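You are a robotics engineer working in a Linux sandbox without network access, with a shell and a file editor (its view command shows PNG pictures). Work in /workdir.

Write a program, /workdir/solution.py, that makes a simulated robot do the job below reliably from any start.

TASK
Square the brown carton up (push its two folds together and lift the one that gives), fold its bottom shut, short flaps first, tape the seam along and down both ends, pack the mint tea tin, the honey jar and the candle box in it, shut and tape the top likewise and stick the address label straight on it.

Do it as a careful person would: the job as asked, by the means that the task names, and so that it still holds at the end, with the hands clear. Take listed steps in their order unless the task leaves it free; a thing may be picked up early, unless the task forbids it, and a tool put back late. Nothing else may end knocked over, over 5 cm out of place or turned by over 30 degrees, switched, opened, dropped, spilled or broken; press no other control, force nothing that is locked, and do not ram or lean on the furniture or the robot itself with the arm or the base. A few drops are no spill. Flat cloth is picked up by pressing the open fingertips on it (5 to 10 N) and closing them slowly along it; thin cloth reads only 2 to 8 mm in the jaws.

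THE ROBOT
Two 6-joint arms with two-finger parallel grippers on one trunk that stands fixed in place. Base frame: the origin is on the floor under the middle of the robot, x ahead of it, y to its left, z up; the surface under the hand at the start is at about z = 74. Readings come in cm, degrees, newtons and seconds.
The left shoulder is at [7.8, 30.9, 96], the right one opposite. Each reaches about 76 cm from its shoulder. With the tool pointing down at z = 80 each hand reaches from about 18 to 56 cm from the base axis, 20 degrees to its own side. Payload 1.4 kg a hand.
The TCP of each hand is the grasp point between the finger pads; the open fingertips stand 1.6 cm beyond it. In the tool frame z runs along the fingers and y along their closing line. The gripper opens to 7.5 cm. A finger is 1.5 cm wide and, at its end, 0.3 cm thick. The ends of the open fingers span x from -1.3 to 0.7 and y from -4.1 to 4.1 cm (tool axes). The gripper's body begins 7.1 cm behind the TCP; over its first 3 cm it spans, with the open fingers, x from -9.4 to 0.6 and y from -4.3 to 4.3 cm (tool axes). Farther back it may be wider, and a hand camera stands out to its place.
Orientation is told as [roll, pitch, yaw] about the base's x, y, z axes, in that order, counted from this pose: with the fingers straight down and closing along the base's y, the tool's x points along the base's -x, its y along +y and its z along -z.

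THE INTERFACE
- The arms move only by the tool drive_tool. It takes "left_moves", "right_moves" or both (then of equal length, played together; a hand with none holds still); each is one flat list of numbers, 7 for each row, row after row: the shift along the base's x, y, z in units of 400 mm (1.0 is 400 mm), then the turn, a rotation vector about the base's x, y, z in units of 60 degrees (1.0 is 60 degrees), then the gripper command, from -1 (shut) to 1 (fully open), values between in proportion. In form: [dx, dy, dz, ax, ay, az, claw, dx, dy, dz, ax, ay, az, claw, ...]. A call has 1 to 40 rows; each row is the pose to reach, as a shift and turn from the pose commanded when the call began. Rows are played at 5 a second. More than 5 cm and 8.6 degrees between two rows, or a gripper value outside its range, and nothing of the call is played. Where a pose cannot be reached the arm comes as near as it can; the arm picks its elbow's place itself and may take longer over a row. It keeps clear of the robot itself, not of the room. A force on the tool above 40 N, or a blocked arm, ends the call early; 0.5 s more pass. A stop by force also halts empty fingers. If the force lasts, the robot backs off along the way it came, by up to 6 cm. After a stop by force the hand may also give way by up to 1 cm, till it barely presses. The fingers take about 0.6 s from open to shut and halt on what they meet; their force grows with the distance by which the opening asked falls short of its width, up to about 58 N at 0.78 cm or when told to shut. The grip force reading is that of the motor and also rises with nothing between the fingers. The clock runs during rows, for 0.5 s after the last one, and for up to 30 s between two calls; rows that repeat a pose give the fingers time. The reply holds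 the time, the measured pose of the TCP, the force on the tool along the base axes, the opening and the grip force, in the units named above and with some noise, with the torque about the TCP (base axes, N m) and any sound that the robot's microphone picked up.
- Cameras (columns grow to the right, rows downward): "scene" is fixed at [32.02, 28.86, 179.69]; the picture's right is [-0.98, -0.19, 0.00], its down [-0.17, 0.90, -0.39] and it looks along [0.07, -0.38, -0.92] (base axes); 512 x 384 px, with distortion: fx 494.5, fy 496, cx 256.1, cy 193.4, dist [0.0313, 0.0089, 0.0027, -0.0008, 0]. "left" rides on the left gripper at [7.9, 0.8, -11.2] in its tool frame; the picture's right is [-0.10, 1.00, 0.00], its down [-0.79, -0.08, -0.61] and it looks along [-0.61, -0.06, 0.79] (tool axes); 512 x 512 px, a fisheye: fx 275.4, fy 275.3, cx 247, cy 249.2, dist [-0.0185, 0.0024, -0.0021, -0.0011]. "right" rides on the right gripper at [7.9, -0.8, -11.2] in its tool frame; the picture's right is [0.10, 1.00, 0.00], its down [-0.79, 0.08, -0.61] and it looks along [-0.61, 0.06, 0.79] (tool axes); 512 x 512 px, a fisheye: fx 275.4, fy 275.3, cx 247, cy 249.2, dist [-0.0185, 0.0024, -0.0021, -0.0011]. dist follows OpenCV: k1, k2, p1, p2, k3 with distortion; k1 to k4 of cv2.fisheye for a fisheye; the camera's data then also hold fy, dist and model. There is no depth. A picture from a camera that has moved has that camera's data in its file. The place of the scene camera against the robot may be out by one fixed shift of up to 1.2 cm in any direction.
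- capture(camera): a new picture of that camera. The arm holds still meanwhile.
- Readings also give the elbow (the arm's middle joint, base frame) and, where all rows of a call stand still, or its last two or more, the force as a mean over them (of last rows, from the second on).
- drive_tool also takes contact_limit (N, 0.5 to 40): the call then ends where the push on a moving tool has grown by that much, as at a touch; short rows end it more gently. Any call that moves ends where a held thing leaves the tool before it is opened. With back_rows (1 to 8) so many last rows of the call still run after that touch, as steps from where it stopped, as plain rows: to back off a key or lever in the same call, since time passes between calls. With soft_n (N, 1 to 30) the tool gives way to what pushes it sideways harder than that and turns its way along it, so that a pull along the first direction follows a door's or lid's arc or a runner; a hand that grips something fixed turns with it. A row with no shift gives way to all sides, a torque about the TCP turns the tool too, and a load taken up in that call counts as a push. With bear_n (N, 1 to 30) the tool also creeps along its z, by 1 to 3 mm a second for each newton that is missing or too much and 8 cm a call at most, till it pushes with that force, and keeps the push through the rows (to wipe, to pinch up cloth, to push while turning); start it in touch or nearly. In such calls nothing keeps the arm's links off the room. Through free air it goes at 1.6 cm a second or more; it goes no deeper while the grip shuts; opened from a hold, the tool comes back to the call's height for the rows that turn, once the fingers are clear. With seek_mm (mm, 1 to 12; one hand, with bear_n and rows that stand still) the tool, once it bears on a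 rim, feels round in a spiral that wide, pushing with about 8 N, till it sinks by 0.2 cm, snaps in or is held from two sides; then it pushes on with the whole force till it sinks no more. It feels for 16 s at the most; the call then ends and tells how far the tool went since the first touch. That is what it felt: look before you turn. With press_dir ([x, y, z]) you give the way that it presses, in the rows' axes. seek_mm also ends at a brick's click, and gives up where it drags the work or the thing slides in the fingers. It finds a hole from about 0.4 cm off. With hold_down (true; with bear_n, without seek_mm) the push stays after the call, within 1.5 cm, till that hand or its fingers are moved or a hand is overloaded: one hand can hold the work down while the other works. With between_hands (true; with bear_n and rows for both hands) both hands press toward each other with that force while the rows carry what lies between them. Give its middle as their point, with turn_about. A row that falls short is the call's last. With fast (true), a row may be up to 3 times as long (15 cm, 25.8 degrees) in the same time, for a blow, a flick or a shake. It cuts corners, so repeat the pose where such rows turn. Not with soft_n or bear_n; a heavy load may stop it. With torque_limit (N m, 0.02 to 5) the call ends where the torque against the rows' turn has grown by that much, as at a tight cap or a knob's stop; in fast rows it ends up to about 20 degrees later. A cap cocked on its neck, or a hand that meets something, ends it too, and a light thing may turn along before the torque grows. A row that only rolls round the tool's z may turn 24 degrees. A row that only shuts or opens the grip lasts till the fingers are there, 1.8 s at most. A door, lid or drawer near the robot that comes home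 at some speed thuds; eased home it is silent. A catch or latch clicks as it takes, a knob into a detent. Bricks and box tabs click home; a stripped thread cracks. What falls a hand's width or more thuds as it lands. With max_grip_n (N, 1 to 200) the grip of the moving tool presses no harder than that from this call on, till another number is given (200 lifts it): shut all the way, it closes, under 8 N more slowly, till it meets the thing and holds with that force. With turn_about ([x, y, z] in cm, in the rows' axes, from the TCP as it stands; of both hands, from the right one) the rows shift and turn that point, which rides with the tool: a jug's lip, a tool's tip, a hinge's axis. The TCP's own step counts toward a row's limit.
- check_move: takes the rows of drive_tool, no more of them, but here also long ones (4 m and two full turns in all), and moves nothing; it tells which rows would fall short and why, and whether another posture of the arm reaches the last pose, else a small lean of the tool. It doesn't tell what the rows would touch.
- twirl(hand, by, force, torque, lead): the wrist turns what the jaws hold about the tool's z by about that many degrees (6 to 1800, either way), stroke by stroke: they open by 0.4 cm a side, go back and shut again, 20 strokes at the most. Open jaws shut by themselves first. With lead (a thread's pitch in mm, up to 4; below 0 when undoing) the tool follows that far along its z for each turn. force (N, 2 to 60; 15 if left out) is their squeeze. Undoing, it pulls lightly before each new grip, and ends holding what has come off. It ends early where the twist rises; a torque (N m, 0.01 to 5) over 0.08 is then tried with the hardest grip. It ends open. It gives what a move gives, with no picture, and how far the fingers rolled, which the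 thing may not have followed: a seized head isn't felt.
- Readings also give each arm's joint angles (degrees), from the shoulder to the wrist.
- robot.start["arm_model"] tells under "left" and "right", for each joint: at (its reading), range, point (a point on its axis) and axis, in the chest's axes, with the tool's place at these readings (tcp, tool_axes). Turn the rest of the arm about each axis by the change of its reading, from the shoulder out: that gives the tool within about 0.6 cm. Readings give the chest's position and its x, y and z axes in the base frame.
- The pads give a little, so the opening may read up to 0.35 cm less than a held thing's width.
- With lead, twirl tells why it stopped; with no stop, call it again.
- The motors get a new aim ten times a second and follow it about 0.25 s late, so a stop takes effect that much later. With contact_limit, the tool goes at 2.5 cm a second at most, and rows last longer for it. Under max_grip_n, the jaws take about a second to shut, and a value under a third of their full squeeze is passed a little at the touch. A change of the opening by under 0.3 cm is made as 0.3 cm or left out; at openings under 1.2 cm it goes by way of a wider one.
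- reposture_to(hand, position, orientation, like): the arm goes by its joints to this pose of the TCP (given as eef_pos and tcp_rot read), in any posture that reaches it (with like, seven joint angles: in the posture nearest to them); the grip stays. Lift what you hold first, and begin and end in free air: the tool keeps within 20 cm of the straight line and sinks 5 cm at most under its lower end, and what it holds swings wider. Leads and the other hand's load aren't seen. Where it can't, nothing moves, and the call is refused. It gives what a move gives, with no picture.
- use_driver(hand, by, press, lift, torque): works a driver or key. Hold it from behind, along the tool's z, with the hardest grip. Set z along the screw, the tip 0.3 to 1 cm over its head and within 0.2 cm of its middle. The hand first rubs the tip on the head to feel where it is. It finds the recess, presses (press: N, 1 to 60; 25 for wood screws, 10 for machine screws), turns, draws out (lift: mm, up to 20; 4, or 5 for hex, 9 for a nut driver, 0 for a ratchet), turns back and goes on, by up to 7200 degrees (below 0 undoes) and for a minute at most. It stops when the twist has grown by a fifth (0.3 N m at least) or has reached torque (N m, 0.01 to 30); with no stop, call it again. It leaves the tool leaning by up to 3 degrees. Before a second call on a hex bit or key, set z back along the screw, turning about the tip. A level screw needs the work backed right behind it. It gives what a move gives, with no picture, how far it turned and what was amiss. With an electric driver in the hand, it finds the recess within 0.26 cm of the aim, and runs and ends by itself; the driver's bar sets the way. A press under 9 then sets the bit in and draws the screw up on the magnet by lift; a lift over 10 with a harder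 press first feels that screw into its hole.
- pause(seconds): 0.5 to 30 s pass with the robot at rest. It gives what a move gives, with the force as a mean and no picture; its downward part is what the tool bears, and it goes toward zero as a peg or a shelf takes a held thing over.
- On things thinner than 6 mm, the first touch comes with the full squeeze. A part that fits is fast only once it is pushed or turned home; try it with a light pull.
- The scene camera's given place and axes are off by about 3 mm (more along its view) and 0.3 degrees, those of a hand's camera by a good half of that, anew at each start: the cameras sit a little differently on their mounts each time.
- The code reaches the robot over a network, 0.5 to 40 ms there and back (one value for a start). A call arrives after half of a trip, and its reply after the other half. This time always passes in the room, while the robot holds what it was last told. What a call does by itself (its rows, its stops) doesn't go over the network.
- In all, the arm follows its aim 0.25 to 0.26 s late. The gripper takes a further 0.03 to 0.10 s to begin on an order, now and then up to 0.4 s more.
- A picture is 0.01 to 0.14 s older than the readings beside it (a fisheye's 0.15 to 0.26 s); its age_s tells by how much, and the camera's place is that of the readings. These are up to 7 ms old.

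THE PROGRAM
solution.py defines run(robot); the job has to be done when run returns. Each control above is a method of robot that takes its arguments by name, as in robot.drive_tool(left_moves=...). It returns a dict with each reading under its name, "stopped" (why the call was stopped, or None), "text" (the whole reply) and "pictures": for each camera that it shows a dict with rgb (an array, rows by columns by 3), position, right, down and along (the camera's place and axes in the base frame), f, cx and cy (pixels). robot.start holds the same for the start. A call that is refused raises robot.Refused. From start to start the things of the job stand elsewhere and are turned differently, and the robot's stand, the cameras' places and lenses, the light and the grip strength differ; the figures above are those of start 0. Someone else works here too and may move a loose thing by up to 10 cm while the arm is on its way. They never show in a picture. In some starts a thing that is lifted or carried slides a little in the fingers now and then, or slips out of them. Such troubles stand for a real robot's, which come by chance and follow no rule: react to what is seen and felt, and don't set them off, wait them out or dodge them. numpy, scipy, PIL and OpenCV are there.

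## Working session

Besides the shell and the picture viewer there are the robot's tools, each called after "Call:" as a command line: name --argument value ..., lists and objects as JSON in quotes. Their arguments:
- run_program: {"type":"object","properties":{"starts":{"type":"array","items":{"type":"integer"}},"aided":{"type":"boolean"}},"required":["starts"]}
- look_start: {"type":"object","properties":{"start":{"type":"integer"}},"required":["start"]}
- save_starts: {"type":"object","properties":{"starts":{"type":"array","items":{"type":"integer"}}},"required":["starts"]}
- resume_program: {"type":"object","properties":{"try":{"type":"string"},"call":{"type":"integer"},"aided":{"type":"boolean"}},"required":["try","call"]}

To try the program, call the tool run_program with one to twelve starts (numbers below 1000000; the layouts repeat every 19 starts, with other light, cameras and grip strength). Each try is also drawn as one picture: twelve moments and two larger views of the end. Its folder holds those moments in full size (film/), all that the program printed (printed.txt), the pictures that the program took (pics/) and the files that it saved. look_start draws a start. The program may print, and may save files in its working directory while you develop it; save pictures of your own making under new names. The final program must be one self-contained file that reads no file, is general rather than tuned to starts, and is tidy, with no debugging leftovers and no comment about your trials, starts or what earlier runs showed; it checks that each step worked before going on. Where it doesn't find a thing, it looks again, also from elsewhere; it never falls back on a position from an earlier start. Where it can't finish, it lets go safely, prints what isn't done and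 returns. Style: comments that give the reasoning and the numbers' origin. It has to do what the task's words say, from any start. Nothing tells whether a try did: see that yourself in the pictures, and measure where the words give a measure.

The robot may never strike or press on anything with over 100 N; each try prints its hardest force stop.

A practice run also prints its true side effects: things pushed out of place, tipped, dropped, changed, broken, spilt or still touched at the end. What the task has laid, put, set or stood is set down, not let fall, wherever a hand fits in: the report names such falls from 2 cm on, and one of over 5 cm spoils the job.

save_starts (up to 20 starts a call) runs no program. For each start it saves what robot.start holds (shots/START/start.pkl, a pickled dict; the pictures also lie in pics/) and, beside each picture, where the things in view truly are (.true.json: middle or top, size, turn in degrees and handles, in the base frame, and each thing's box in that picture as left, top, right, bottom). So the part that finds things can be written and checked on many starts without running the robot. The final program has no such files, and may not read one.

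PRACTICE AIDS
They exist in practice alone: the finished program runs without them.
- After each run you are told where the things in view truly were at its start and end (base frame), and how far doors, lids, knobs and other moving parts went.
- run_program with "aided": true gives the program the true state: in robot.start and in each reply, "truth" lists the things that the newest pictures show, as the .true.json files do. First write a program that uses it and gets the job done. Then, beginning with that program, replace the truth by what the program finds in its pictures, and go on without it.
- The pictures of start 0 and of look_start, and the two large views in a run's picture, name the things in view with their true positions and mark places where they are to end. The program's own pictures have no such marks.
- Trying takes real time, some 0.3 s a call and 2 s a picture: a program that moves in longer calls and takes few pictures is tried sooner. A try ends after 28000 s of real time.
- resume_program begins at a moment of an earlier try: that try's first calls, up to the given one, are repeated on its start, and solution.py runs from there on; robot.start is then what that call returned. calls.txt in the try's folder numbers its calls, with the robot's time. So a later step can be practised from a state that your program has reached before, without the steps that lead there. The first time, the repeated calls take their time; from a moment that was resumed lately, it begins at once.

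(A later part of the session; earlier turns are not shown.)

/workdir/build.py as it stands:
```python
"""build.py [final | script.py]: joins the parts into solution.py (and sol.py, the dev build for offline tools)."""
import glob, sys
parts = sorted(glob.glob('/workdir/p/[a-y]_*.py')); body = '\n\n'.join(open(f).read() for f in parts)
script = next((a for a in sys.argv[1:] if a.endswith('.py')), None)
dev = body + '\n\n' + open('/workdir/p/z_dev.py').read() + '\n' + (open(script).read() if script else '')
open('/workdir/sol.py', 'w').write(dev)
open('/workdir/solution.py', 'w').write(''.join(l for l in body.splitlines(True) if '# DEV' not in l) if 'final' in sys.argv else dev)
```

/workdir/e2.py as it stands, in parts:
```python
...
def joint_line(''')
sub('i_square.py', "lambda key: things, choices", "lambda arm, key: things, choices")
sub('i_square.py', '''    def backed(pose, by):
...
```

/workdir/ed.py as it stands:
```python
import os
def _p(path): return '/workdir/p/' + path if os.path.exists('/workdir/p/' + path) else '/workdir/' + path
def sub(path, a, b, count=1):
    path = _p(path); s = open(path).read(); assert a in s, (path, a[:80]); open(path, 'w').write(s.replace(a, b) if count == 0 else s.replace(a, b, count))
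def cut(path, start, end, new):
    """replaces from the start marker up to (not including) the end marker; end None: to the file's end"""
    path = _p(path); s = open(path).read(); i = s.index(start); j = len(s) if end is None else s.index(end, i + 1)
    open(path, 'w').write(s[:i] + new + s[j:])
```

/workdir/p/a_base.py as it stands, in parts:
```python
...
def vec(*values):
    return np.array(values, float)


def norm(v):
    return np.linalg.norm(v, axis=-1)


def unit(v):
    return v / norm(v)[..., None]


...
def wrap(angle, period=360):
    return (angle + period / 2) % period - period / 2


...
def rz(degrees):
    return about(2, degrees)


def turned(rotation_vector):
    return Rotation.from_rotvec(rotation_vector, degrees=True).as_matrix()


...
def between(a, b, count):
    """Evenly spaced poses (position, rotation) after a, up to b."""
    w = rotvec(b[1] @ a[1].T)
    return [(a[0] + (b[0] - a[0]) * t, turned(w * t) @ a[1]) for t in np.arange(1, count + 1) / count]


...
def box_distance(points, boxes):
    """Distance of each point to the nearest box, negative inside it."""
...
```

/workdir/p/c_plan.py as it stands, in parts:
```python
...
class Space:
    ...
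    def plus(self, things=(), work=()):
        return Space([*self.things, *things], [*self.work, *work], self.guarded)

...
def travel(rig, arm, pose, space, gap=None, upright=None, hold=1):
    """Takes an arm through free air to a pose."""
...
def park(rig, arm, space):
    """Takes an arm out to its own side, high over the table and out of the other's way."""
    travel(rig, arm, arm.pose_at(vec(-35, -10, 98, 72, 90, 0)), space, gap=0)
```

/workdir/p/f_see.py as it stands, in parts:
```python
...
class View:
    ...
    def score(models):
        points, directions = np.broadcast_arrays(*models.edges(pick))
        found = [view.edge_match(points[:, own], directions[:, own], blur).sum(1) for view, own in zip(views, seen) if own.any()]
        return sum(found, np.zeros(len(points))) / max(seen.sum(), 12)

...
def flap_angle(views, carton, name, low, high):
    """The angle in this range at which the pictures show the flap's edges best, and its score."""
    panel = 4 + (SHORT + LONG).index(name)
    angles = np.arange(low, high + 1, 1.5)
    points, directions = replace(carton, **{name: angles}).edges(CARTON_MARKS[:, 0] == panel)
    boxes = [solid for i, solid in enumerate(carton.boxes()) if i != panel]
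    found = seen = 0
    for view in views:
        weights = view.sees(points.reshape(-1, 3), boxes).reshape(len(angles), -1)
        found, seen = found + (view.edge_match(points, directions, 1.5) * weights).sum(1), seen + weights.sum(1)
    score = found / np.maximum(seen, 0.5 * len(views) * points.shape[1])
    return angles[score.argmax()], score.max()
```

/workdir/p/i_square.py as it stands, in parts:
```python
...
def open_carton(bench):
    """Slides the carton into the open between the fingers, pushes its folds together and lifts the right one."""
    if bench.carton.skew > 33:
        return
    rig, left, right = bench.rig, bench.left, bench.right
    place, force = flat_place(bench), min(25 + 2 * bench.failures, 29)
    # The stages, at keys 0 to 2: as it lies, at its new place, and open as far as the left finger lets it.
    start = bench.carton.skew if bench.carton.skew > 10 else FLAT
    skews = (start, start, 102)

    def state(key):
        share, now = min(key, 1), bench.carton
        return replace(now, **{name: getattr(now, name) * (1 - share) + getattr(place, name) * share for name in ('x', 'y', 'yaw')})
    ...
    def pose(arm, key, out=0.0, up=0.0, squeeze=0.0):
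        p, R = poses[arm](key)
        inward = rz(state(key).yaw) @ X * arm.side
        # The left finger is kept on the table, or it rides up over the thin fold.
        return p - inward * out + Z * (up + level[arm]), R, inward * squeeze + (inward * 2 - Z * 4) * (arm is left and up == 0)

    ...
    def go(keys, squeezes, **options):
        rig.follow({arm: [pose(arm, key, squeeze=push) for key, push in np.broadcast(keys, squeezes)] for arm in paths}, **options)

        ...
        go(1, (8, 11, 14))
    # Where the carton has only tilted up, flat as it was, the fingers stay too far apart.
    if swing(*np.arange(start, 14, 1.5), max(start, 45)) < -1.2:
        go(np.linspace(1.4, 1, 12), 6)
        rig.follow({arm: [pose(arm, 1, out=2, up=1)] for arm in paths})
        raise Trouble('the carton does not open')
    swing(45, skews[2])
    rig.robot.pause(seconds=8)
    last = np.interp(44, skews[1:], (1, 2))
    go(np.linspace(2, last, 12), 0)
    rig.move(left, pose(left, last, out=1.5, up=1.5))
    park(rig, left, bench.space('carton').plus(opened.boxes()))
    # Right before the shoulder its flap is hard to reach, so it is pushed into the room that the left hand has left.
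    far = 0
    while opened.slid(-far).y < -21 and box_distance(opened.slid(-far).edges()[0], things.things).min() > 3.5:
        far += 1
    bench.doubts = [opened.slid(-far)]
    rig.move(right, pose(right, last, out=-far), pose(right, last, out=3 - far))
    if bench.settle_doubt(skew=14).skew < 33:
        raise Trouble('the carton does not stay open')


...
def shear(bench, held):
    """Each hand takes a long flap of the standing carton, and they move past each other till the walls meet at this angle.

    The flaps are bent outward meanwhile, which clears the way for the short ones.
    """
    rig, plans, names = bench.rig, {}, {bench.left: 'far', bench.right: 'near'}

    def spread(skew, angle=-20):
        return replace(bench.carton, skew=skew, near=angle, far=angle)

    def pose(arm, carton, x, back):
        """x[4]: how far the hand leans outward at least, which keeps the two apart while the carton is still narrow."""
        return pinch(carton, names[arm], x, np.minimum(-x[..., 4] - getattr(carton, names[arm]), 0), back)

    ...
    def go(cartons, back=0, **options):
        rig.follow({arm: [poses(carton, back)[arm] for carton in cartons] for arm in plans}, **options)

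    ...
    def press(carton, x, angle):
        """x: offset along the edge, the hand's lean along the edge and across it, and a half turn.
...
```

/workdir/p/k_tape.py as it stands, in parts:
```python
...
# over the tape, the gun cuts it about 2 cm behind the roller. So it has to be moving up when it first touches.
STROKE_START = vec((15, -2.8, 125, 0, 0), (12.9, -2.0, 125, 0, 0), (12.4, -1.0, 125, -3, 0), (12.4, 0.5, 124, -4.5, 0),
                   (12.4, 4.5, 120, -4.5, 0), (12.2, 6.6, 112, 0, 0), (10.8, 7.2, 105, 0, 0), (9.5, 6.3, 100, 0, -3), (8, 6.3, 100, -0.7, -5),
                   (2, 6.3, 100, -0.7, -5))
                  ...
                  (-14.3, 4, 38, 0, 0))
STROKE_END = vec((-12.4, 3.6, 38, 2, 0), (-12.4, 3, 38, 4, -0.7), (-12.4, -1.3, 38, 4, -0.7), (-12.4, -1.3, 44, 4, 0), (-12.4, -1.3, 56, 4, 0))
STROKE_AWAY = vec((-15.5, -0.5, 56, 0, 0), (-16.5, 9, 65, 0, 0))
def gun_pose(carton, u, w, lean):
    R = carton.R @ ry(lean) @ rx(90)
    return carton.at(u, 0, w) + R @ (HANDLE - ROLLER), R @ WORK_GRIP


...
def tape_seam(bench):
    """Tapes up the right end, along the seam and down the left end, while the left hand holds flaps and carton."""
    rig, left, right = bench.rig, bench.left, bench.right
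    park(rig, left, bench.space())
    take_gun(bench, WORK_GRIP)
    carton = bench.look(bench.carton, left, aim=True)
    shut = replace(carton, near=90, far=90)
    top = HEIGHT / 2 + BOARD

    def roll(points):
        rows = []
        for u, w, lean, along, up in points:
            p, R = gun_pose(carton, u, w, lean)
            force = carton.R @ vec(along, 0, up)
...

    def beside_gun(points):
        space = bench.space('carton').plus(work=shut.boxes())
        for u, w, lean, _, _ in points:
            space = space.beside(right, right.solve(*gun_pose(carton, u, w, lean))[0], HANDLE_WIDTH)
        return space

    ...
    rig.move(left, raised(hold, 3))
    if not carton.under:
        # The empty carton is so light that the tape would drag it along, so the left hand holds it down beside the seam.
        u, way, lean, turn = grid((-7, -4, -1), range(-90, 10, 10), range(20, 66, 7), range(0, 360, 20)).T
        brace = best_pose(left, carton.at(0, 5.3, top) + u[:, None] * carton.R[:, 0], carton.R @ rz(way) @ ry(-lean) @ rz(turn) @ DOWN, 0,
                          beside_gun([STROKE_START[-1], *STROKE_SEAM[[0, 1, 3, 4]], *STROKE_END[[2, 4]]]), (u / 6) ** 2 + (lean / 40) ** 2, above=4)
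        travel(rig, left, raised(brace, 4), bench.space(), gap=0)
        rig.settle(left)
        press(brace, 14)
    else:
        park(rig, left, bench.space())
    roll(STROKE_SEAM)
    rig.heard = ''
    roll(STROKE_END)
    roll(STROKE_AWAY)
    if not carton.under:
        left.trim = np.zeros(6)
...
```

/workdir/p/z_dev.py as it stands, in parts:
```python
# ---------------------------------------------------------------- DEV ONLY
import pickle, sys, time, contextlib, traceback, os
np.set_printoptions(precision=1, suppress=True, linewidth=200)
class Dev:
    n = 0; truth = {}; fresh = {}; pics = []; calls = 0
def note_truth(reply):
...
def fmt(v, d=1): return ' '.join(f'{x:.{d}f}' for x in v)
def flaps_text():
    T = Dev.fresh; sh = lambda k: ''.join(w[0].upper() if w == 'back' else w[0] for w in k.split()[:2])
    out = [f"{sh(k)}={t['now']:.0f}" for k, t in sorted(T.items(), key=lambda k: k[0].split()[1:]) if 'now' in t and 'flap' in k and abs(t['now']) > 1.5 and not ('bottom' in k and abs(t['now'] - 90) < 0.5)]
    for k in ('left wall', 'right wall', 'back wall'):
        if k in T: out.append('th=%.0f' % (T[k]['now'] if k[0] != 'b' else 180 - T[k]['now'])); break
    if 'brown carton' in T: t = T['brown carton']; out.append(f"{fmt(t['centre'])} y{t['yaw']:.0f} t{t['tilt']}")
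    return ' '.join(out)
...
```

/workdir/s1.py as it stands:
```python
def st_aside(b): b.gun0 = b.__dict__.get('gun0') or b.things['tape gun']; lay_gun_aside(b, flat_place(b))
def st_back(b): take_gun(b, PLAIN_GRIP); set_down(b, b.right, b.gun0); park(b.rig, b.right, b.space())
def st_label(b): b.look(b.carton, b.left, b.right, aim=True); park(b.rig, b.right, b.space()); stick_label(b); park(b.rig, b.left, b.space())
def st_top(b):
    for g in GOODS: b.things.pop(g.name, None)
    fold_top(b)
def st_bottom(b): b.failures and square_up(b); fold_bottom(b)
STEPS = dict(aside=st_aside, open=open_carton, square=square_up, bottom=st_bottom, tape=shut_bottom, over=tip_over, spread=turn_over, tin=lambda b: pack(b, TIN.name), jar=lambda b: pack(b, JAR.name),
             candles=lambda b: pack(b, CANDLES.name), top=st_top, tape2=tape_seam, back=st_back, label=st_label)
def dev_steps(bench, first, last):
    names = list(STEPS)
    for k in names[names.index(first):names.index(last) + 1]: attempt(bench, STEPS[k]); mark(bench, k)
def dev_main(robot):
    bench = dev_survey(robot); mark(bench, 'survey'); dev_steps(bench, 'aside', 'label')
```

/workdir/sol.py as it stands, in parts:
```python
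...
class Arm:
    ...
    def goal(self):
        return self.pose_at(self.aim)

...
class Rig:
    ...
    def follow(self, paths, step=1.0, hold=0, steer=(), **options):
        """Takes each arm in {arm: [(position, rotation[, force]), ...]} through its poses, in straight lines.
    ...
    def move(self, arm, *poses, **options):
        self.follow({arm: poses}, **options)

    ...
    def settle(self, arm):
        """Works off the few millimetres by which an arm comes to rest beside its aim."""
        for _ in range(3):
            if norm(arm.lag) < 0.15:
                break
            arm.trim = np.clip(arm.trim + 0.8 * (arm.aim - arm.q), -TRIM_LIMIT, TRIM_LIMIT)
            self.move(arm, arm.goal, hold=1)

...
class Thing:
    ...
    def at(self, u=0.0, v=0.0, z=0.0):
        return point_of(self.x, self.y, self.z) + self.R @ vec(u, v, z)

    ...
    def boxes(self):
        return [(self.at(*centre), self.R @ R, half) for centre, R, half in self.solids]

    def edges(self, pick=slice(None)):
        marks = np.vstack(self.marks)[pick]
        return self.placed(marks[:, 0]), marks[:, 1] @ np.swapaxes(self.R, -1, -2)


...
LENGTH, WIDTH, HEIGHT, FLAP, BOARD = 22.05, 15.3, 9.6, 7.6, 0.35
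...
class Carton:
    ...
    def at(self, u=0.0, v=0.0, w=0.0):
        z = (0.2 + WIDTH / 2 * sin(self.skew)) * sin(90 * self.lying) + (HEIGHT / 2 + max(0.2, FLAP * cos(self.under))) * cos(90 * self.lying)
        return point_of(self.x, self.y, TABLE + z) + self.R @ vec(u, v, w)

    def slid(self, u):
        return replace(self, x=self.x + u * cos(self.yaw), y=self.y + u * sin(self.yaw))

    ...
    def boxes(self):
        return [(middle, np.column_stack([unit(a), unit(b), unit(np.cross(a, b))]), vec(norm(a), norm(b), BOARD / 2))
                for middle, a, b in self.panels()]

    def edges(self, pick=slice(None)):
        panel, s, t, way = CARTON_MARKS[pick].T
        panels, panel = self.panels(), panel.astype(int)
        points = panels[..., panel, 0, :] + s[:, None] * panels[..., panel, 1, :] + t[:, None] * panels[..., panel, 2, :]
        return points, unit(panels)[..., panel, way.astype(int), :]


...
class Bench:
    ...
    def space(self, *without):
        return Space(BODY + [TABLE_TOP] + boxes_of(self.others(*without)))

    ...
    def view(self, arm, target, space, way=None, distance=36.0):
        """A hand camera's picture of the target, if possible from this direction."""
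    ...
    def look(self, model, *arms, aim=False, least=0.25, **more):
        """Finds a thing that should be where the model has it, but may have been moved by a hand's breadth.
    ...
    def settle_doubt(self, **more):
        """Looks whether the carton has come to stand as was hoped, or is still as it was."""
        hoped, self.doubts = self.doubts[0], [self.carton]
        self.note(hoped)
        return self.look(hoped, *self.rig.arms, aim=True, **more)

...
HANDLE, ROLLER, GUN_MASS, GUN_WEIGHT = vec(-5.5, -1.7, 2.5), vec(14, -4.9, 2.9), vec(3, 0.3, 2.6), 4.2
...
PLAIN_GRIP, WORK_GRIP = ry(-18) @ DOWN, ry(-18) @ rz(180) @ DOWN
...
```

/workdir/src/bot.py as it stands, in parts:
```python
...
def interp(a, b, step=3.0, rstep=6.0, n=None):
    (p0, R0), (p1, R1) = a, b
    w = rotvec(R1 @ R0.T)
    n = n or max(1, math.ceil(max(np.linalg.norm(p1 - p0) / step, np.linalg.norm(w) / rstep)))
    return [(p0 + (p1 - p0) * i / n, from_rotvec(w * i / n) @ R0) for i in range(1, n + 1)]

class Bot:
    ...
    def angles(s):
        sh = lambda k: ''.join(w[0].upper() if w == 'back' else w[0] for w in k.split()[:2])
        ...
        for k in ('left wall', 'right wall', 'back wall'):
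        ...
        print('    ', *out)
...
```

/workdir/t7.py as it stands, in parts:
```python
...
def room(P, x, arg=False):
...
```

View /workdir/v/a.png

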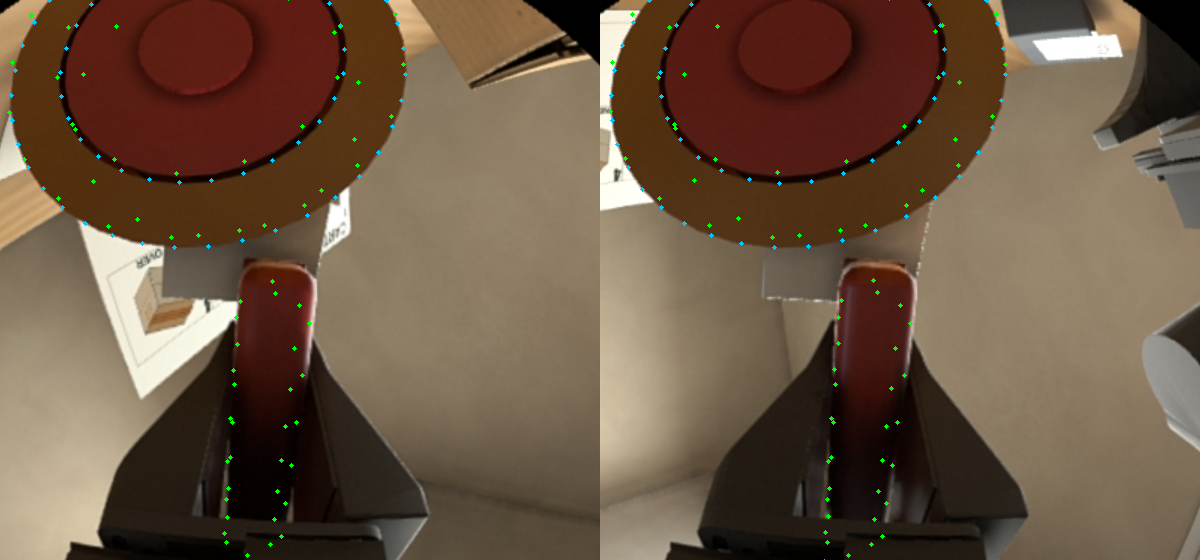

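```bash
cd /workdir; cat > /tmp/e.py <<'E'
import sys; sys.path.insert(0,'/workdir')
from ed import *
sub('i_square.py', """    if bench.carton.skew > 33:
        return
""", """    enough = 45 - 3 * bench.failures
    if bench.carton.skew > enough or not bench.carton.lying:
        return
""")
cut('i_square.py', "    last = np.interp(44, skews[1:], (1, 2))", "    park(rig, left, bench.space('carton').plus(opened.boxes()))", """    # The right finger may have slid over the upper fold, so it stays high until it is past it.
    high, last = np.interp((62, 44), skews[1:], (1, 2))
    go(np.linspace(2, high, 9), 0)
    rig.follow({left: [pose(left, last), pose(left, last, out=1.5, up=1.5)], right: [pose(right, high, out=5, up=0.5), pose(right, last, out=1.5)]})
""")
sub('i_square.py', """    far = 0
    while opened.slid(-far).y < -21 and box_distance(opened.slid(-far).edges()[0], things.things).min() > 3.5:
        far += 1
""", """    room = [box_distance(opened.slid(-far).edges()[0], things.things).min() for far in range(25)]
    far = next(far for far in range(25) if opened.slid(-far).y > -21 or room[far] < min(3.5, room[0] - 0.5) or far == 24)
""")
sub('i_square.py', "settle_doubt(skew=14).skew < 33", "settle_doubt(skew=14).skew < enough")
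sub('i_square.py', "The flaps are bent outward meanwhile, which clears the way for the short ones.", "The flaps are bent outward meanwhile, which breaks their creases and clears the way for the short ones.")
sub('f_see.py', """    return angles[score.argmax()], score.max()""", """    # Where the pictures show little, the angle that was expected is the likelier one.
    best = (score + 0.12 * np.exp(-((angles - getattr(carton, name)) / 15) ** 2)).argmax()
    return angles[best], score[best]""")
sub('k_tape.py', "(12.4, -1.0, 125, -3, 0), (12.4, 0.5, 124, -4.5, 0),\n                   (12.4, 4.5, 120, -4.5, 0)", "(12.4, -1.0, 125, -3, 0), (12.4, 0.5, 124, -5.5, 0),\n                   (12.4, 4.0, 120, -5.5, 0)")
sub('k_tape.py', "vec((-12.4, 3.6, 38, 2, 0), (-12.4, 3, 38, 4, -0.7), (-12.4, -1.3, 38, 4, -0.7), (-12.4, -1.3, 44, 4, 0), (-12.4, -1.3, 56, 4, 0))",
    "vec((-12.4, 3.6, 36, 3, 0), (-12.4, 3, 36, 5.5, -1.5), (-12.4, -2, 36, 5.5, -1.5), (-12.4, -2, 44, 4, 0), (-12.4, -2, 56, 4, 0))")
cut('k_tape.py', "    carton = bench.look(bench.carton, left, aim=True)", "    def beside_gun(points):", '''    travel(rig, right, gun_pose(bench.carton, 16, 12, 112), bench.space())
    rig.settle(right)
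    bench.view(left, bench.carton.at(4, 0, 6), bench.space(), Z - 1.3 * bench.carton.R[:, 0], 34)
    carton = bench.look(bench.carton, left)
    shut = replace(carton, near=90, far=90)
    top = HEIGHT / 2 + BOARD

    def roller():
        p, R = right.pose
        return (p + R @ ((ROLLER - HANDLE) @ WORK_GRIP) - carton.at()) @ carton.R

    true = true_roller(bench)  # DEV
    error, aside = (true[1] - roller()[1] if true is not None else 0), 0
    print('  SIGHT', fmt(roller()), true, error)  # DEV

    def roll(points):
        """Goes through these points in short calls, and steers against the drift to the side."""
        nonlocal aside
        for u, w, lean, along, up in points:
            p, R = gun_pose(carton, u, w, lean)
            force = carton.R @ vec(along, 0, up)
            push = np.r_[force, np.cross(carton.at(u, 0, w) - p, force)]
            for position, rotation in between(right.goal, (p + carton.R[:, 1] * (aside - error), R), 1 + int(norm(p - right.goal[0]) / 3.5)):
                was = aside
                rig.move(right, (position, rotation, push))
                aside = np.clip(aside - 0.6 * (roller()[1] + error), -2, 2)
                show_roller(bench, (u, w), roller(), aside)  # DEV

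''')
sub('k_tape.py', "press(brace, 14)", "press(brace, 17)")
E
python3 /tmp/e.py; cat >> p/z_dev.py <<'E'
def true_roller(bench):
    T = Dev.fresh; g = T.get('red tape gun'); c = bench.carton
    pair = next(((a, b) for a, b in (('left wall', 'right wall'), ('brown carton', 'back wall')) if a in T and b in T), None)
    if g is None or 'brown carton' not in T: return None
    R = rz(c.yaw + wrap(T['brown carton']['yaw'] - c.yaw, 180))
    if pair: mid = (vec(*T[pair[0]]['centre']) + T[pair[1]]['centre']) / 2
    else: d = vec(*T['brown carton']['centre']); s = np.sign((c.at() - d) @ R[:, 1]); mid = d + R @ vec(0.35, 7.63 * s, 0)
    G = bench.right.pose[1] @ WORK_GRIP.T; a = unit(vec(*g['centre']) - g['handles'][0]); b = G @ unit(vec(9.36, 1.75, 0))
    return (vec(*g['centre']) + turned(np.degrees(np.cross(b, a))) @ G @ vec(14, -4.9, 0) - mid) @ R
def show_roller(bench, want, at, aside):
    t = true_roller(bench); G = bench.carton.R.T @ bench.right.pose[1] @ WORK_GRIP.T
    h = ' '.join(l[7:] for l in Dev.reply['text'].split('\n') if l.startswith('heard'))
    print(f'<{Dev.n}>', fmt(want), '| is', fmt(at), 'lean %.0f' % np.degrees(np.arctan2(-G[2, 0], G[0, 0])), 'aside %.1f' % aside, '| true', '?' if t is None else fmt(t), h, re.sub('th=.*|[lr]b=[0-9]+ ', '', flaps_text()))
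E
sed -i 's/^import pickle, sys/import re, pickle, sys/' p/z_dev.py; grep -n "def turned\|def between" -A8 p/a_base.py | head -30; sed -n 1,130p p/c_plan.py
```

```text
82:def turned(rotation_vector):
83-    return Rotation.from_rotvec(rotation_vector, degrees=True).as_matrix()
84-
85-
86-def rotvec(R):
87-    return Rotation.from_matrix(R).as_rotvec(degrees=True)
88-
89-
90-def apply(R, v):
--
109:def between(a, b, count):
110-    """Evenly spaced poses (position, rotation) after a, up to b."""
111-    w = rotvec(b[1] @ a[1].T)
112-    return [(a[0] + (b[0] - a[0]) * t, turned(w * t) @ a[1]) for t in np.arange(1, count + 1) / count]
113-
114-
115-def box(centre, size, R=np.eye(3)):
116-    return vec(*centre), R, vec(*size) / 2
117-
# ---------------------------------------------------------------- clearance and paths

# The robot's own platform, mast and head, measured in its pictures, and the table.
PLATFORM = box((0, 0, 84), (31.6, 90, 8.4))
BODY = [PLATFORM, box((-4.6, 0, 115), (7, 7, 60)), box((-3, 0, 146), (20, 26, 16))]
ARM_BASES = [box((6, y, 93.5), (10, 10, 11)) for y in (-30, 30)]
TABLE_TOP = box((60, 0, TABLE - 5), (90, 200, 10))
EYE = vec(7.9, 0.8, -11.2)             # the left hand's camera in its tool frame; the right one's is mirrored

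# Tool rotations to choose from: every 10 degrees of lean, and every 15 degrees about the fingers.
ROTATIONS = np.array([rz(way) @ ry(-lean) @ rz(roll - way) @ DOWN for lean in range(0, 100, 10)
                      for way in np.arange(0, 360, 360 / max(1, round(30 * sin(lean)))) for roll in range(0, 360, 15)])


def hand_balls(side, gap):
    """Balls (x, y, z, radius) that outline the hand in the tool frame.

    A finger is a wedge: from its end it thickens by 21 degrees on the outside and widens by 55 degrees toward -x.
    """
    rows, half = [], gap / 2
    for back in (0, 1, 2, 3.2, 4.5, 5.9):
        thick, wide = 0.3 + 0.39 * back, 1.1 + 1.45 * back
        rows += [(x, y, 1.6 - back, 0) for x in np.linspace(0.3, 0.3 - wide, 2 + int(back / 2)) for y in (-half - thick, half + thick)]
        r, cores = (0.9 * thick, [0]) if gap < 1 else (thick / 2, [-half - thick / 2, half + thick / 2])
        rows += [(x, y, 1.6 - back, r) for x in np.linspace(0.3 - r, 0.3 - wide + 1.8 * r, 3) for y in cores if back]
    rails = ((-5.3, max(3.6, half + 1.9)), (-7.5, 3.5))
    rows += [(x, y, z, 0.8) for x in np.linspace(-8.7, -0.3, 5) for z, wide in rails for y in np.linspace(-wide, wide, 5)]
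    rows += [(-4.4, 0, z, 3.0) for z in (-10, -12.5, -15, -17.5)]
    rows += [(8.6, 0.8 * side, -12.1, 1.9), (5.2, 0.5 * side, -12, 1.1), (2, 0.3 * side, -11.6, 1.1)]
    return np.array(rows)


def forearm_start(joints, axes):
    """The forearm is cranked: it starts beside the elbow."""
    d = joints[3] - joints[2]
    return joints[3] - (d * cos(ELBOW_BEND) + np.cross(axes[1], d) * sin(ELBOW_BEND)) * cos(ELBOW_BEND)


def wrist_motor(joints, axes):
    """The fifth joint's motor stands out along its axis."""
    return joints[4] + 6.5 * unit(np.cross(joints[4] - joints[3], axes[1]))


def arm_balls(side, q, hand):
    """Centres, for each row of q, and radii of the hand's balls and of 13 more along the arm, the upper arm's last."""
    p, R, joints, axes = chain(side, q)
    crank = forearm_start(joints, axes)
    links = [wrist_motor(joints, axes), joints[4], joints[3]]
    links += [joints[3] + (crank - joints[3]) * t for t in (0.17, 0.34, 0.5, 0.67, 0.84)]
    links += [joints[2] + (joints[1] - joints[2]) * t for t in (0.2, 0.4, 0.6)] + [joints[2], crank]
    centres = np.concatenate([p[:, None] + hand[:, :3] @ R.transpose(0, 2, 1), np.stack(links, 1)], 1)
    return centres, np.r_[hand[:, 3], 3.6, 3.8, 4.6, 4.8, [4.2] * 7, 6, 6]


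def link_boxes(side, q, gap, shift=0):
    p, R, joints, axes = chain(side, q)
    crank, motor = forearm_start(joints, axes), wrist_motor(joints, axes)
    hand = (((-1.5, 0, 0.1), (4, gap + 2, 3)), ((-3.5, 0, -3), (8, gap + 5, 3)), ((-4.5, 0, -6.4), (10, max(9, gap + 5.7), 4)),
            ((-4.4, 0, -14), (6, 6, 10)), ((6, 0.8 * side, -12), (8, 3.5, 3.5)))
    boxes = [box(p + R @ vec(*centre), size, R) for centre, size in hand]
    boxes += [bar(joints[3], joints[4], 6.5, axes[1]), bar(joints[4], motor, 6.4, axes[1]), bar(crank, joints[3], 8, axes[1]),
              bar(joints[1], joints[2], 7.5, axes[1]), box((joints[2] + crank) / 2, (10, 10, 15), frame(crank - joints[2], axes[1]))]
    return [(centre + shift, axes, half) for centre, axes, half in boxes]


@dataclass
class Space:
    """What an arm has to keep clear of."""
    things: list
    work: list = ()        # what the fingertips are to touch: the nearer to them, the less room is asked for
    guarded: list = ()     # the other arm as the robot believes it to stand, which its own guard goes by

    def plus(self, things=(), work=()):
        return Space([*self.things, *things], [*self.work, *work], self.guarded)

    def beside(self, arm, q=None, gap=None):
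        """The same with this arm standing in it."""
        q, gap = arm.aim if q is None else q, arm.grip if gap is None else gap
        p, R = arm.pose_at(q)
        held = [box(p + R @ ball[:3], [1.8 * ball[3]] * 3, R) for ball in arm.held]
        return Space([*self.things, *link_boxes(arm.side, arm.true(q), gap, arm.shift), *held], self.work,
                     [*self.guarded, *link_boxes(arm.side, q, gap)])


def clearance(arm, q, gap, space):
    """The least distance between the arm and the things in space, for each row of q."""
    q, bare = np.atleast_2d(q), hand_balls(arm.side, gap)
    hand = np.vstack([bare, arm.held])
    centres, radii = arm_balls(arm.side, arm.true(q), hand)
    centres += arm.shift
    room = box_distance(centres, space.things) - radii
    if len(space.work):
        far = np.r_[norm(np.c_[hand[:, 0], abs(hand[:, 1]) - gap / 2, hand[:, 2]] - TIP), [30] * 13]
        near = box_distance(centres, space.work) - radii + 0.3 * (far < 3)
        room = np.minimum(room, np.where(far < 1.5, 9, near * np.maximum(1, 10 / np.maximum(far, 1))))
    centres, radii = arm_balls(arm.side, q, bare)
    # check_move shows that the guard steps in at up to 1.5 cm from the other arm and 0.7 cm from the body.
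    guard = (box_distance(centres, space.guarded) - radii).min(1) - 1.5
    platform = (box_distance(centres[:, :-5], [PLATFORM, *ARM_BASES]) - radii[:-5]).min(1) - 0.7
    return np.minimum(room.min(1), np.minimum(guard, platform))


def strain(margin, room=2.0):
    """Cost of a posture: nothing with 12 degrees to the joints' limits and 2 cm of room."""
    return np.where(margin < 1, 999, np.maximum(2 - margin / 6, 0) ** 2 + 9 * np.maximum(2 - room, 0) ** 2)


def posture_cost(arm, p, R, gap, space, wish=0, room=2.0, keep=300):
    """The cost of each pose, on top of wish. Clearance is dear, so all but the most promising are ruled out."""
    q, margin = arm.solve(p, R)
    cost = strain(margin) + wish
    best = np.argsort(cost)[:keep]
    total = cost + 999
    total[best] = cost[best] + 9 * np.maximum(room - clearance(arm, q[best], gap, space), 0) ** 2
    if len(q) == 1: print('      m %.0f c %.1f' % (margin[0], clearance(arm, q, gap, space)[0]), end='')  # DEV
    return total


def best_pose(arm, points, rotations, gap, space, wish=0, above=3.0):
    """Of these poses of the fingertips, the one that fits best, also on the way down to it."""
    p, R = tip_at(points, rotations)
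    wish = wish + strain(arm.solve(p + above * Z, R)[1])
    cost = posture_cost(arm, p + above * Z, R, gap, space, posture_cost(arm, p, R, gap, space, wish, keep=2000))
    k = cost.argmin()
    print('  hand pose', arm.name, R[k, :, 2] * 10, '%.0f' % cost[k])  # DEV
    if cost[k] > 500:
        raise Trouble(f'the {arm.name} arm cannot reach {p[k].round()}')
    return p[k], R[k]
```

```bash
cd /workdir; cat > /tmp/e.py <<'E'
import sys; sys.path.insert(0,'/workdir')
from ed import *
cut('k_tape.py', "    def roll(points):", "    def beside_gun(points):", '''    def roll(points):
        """Goes through these points in short calls, and steers against the drift to the side."""
        nonlocal aside, last
        for point in points:
            force = carton.R @ vec(point[3], 0, point[4])
            for u, w, lean in np.linspace(last, point[:3], 2 + int(norm(point[:2] - last[:2]) / 3.3))[1:]:
                p, R = gun_pose(carton, u, w, lean)
                rig.move(right, (p + carton.R[:, 1] * (aside - error), R, np.r_[force, np.cross(carton.at(u, 0, w) - p, force)]))
                aside = np.clip(aside - 0.6 * (roller()[1] + error), -2, 2)
                show_roller(bench, (u, w), roller(), aside)  # DEV
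            last = point[:3]

''')
sub('k_tape.py', "    error, aside = (true[1] - roller()[1] if true is not None else 0), 0", "    error, aside, last = (true[1] - roller()[1] if true is not None else 0), 0, STROKE_START[0, :3]")
E
python3 /tmp/e.py; sed -i "s/dev_steps(bench, 'aside', 'label')/dev_steps(bench, 'aside', 'tape')/" s1.py; python3 build.py s1.py; python3 t2.py 0 tape 2>&1 | tail -5 | cut -c1-200
```

```text
    ~~~~~~~~~~~^^^^^^^^^^^^^^^^^^^^^^^^^^^^^^^^
  File "/workdir/sol.py", line 2326, in show_roller
    h = ' '.join(l[7:] for l in Dev.reply['text'].split('\n') if l.startswith('heard'))
                                ^^^^^^^^^
AttributeError: type object 'Dev' has no attribute 'reply'
```

```bash
cd /workdir; sed -i "s/n = 0; truth = {}; fresh = {}; pics = \[\]; calls = 0/n = 0; truth = {}; fresh = {}; pics = []; calls = 0; reply = {'text': ''}/" p/z_dev.py; python3 build.py s1.py; python3 t2.py 0 tape 2>&1 | tail -3 | cut -c1-200
```

```text
0 19s  @40,-30,-89(2) @42,-63,16(2) asid| @41,-30,-89(2) 12/2 open| @37,-21,-58(0) 12 8 7 9 5 squa| 36/34 bott| 1 3 tape|
```

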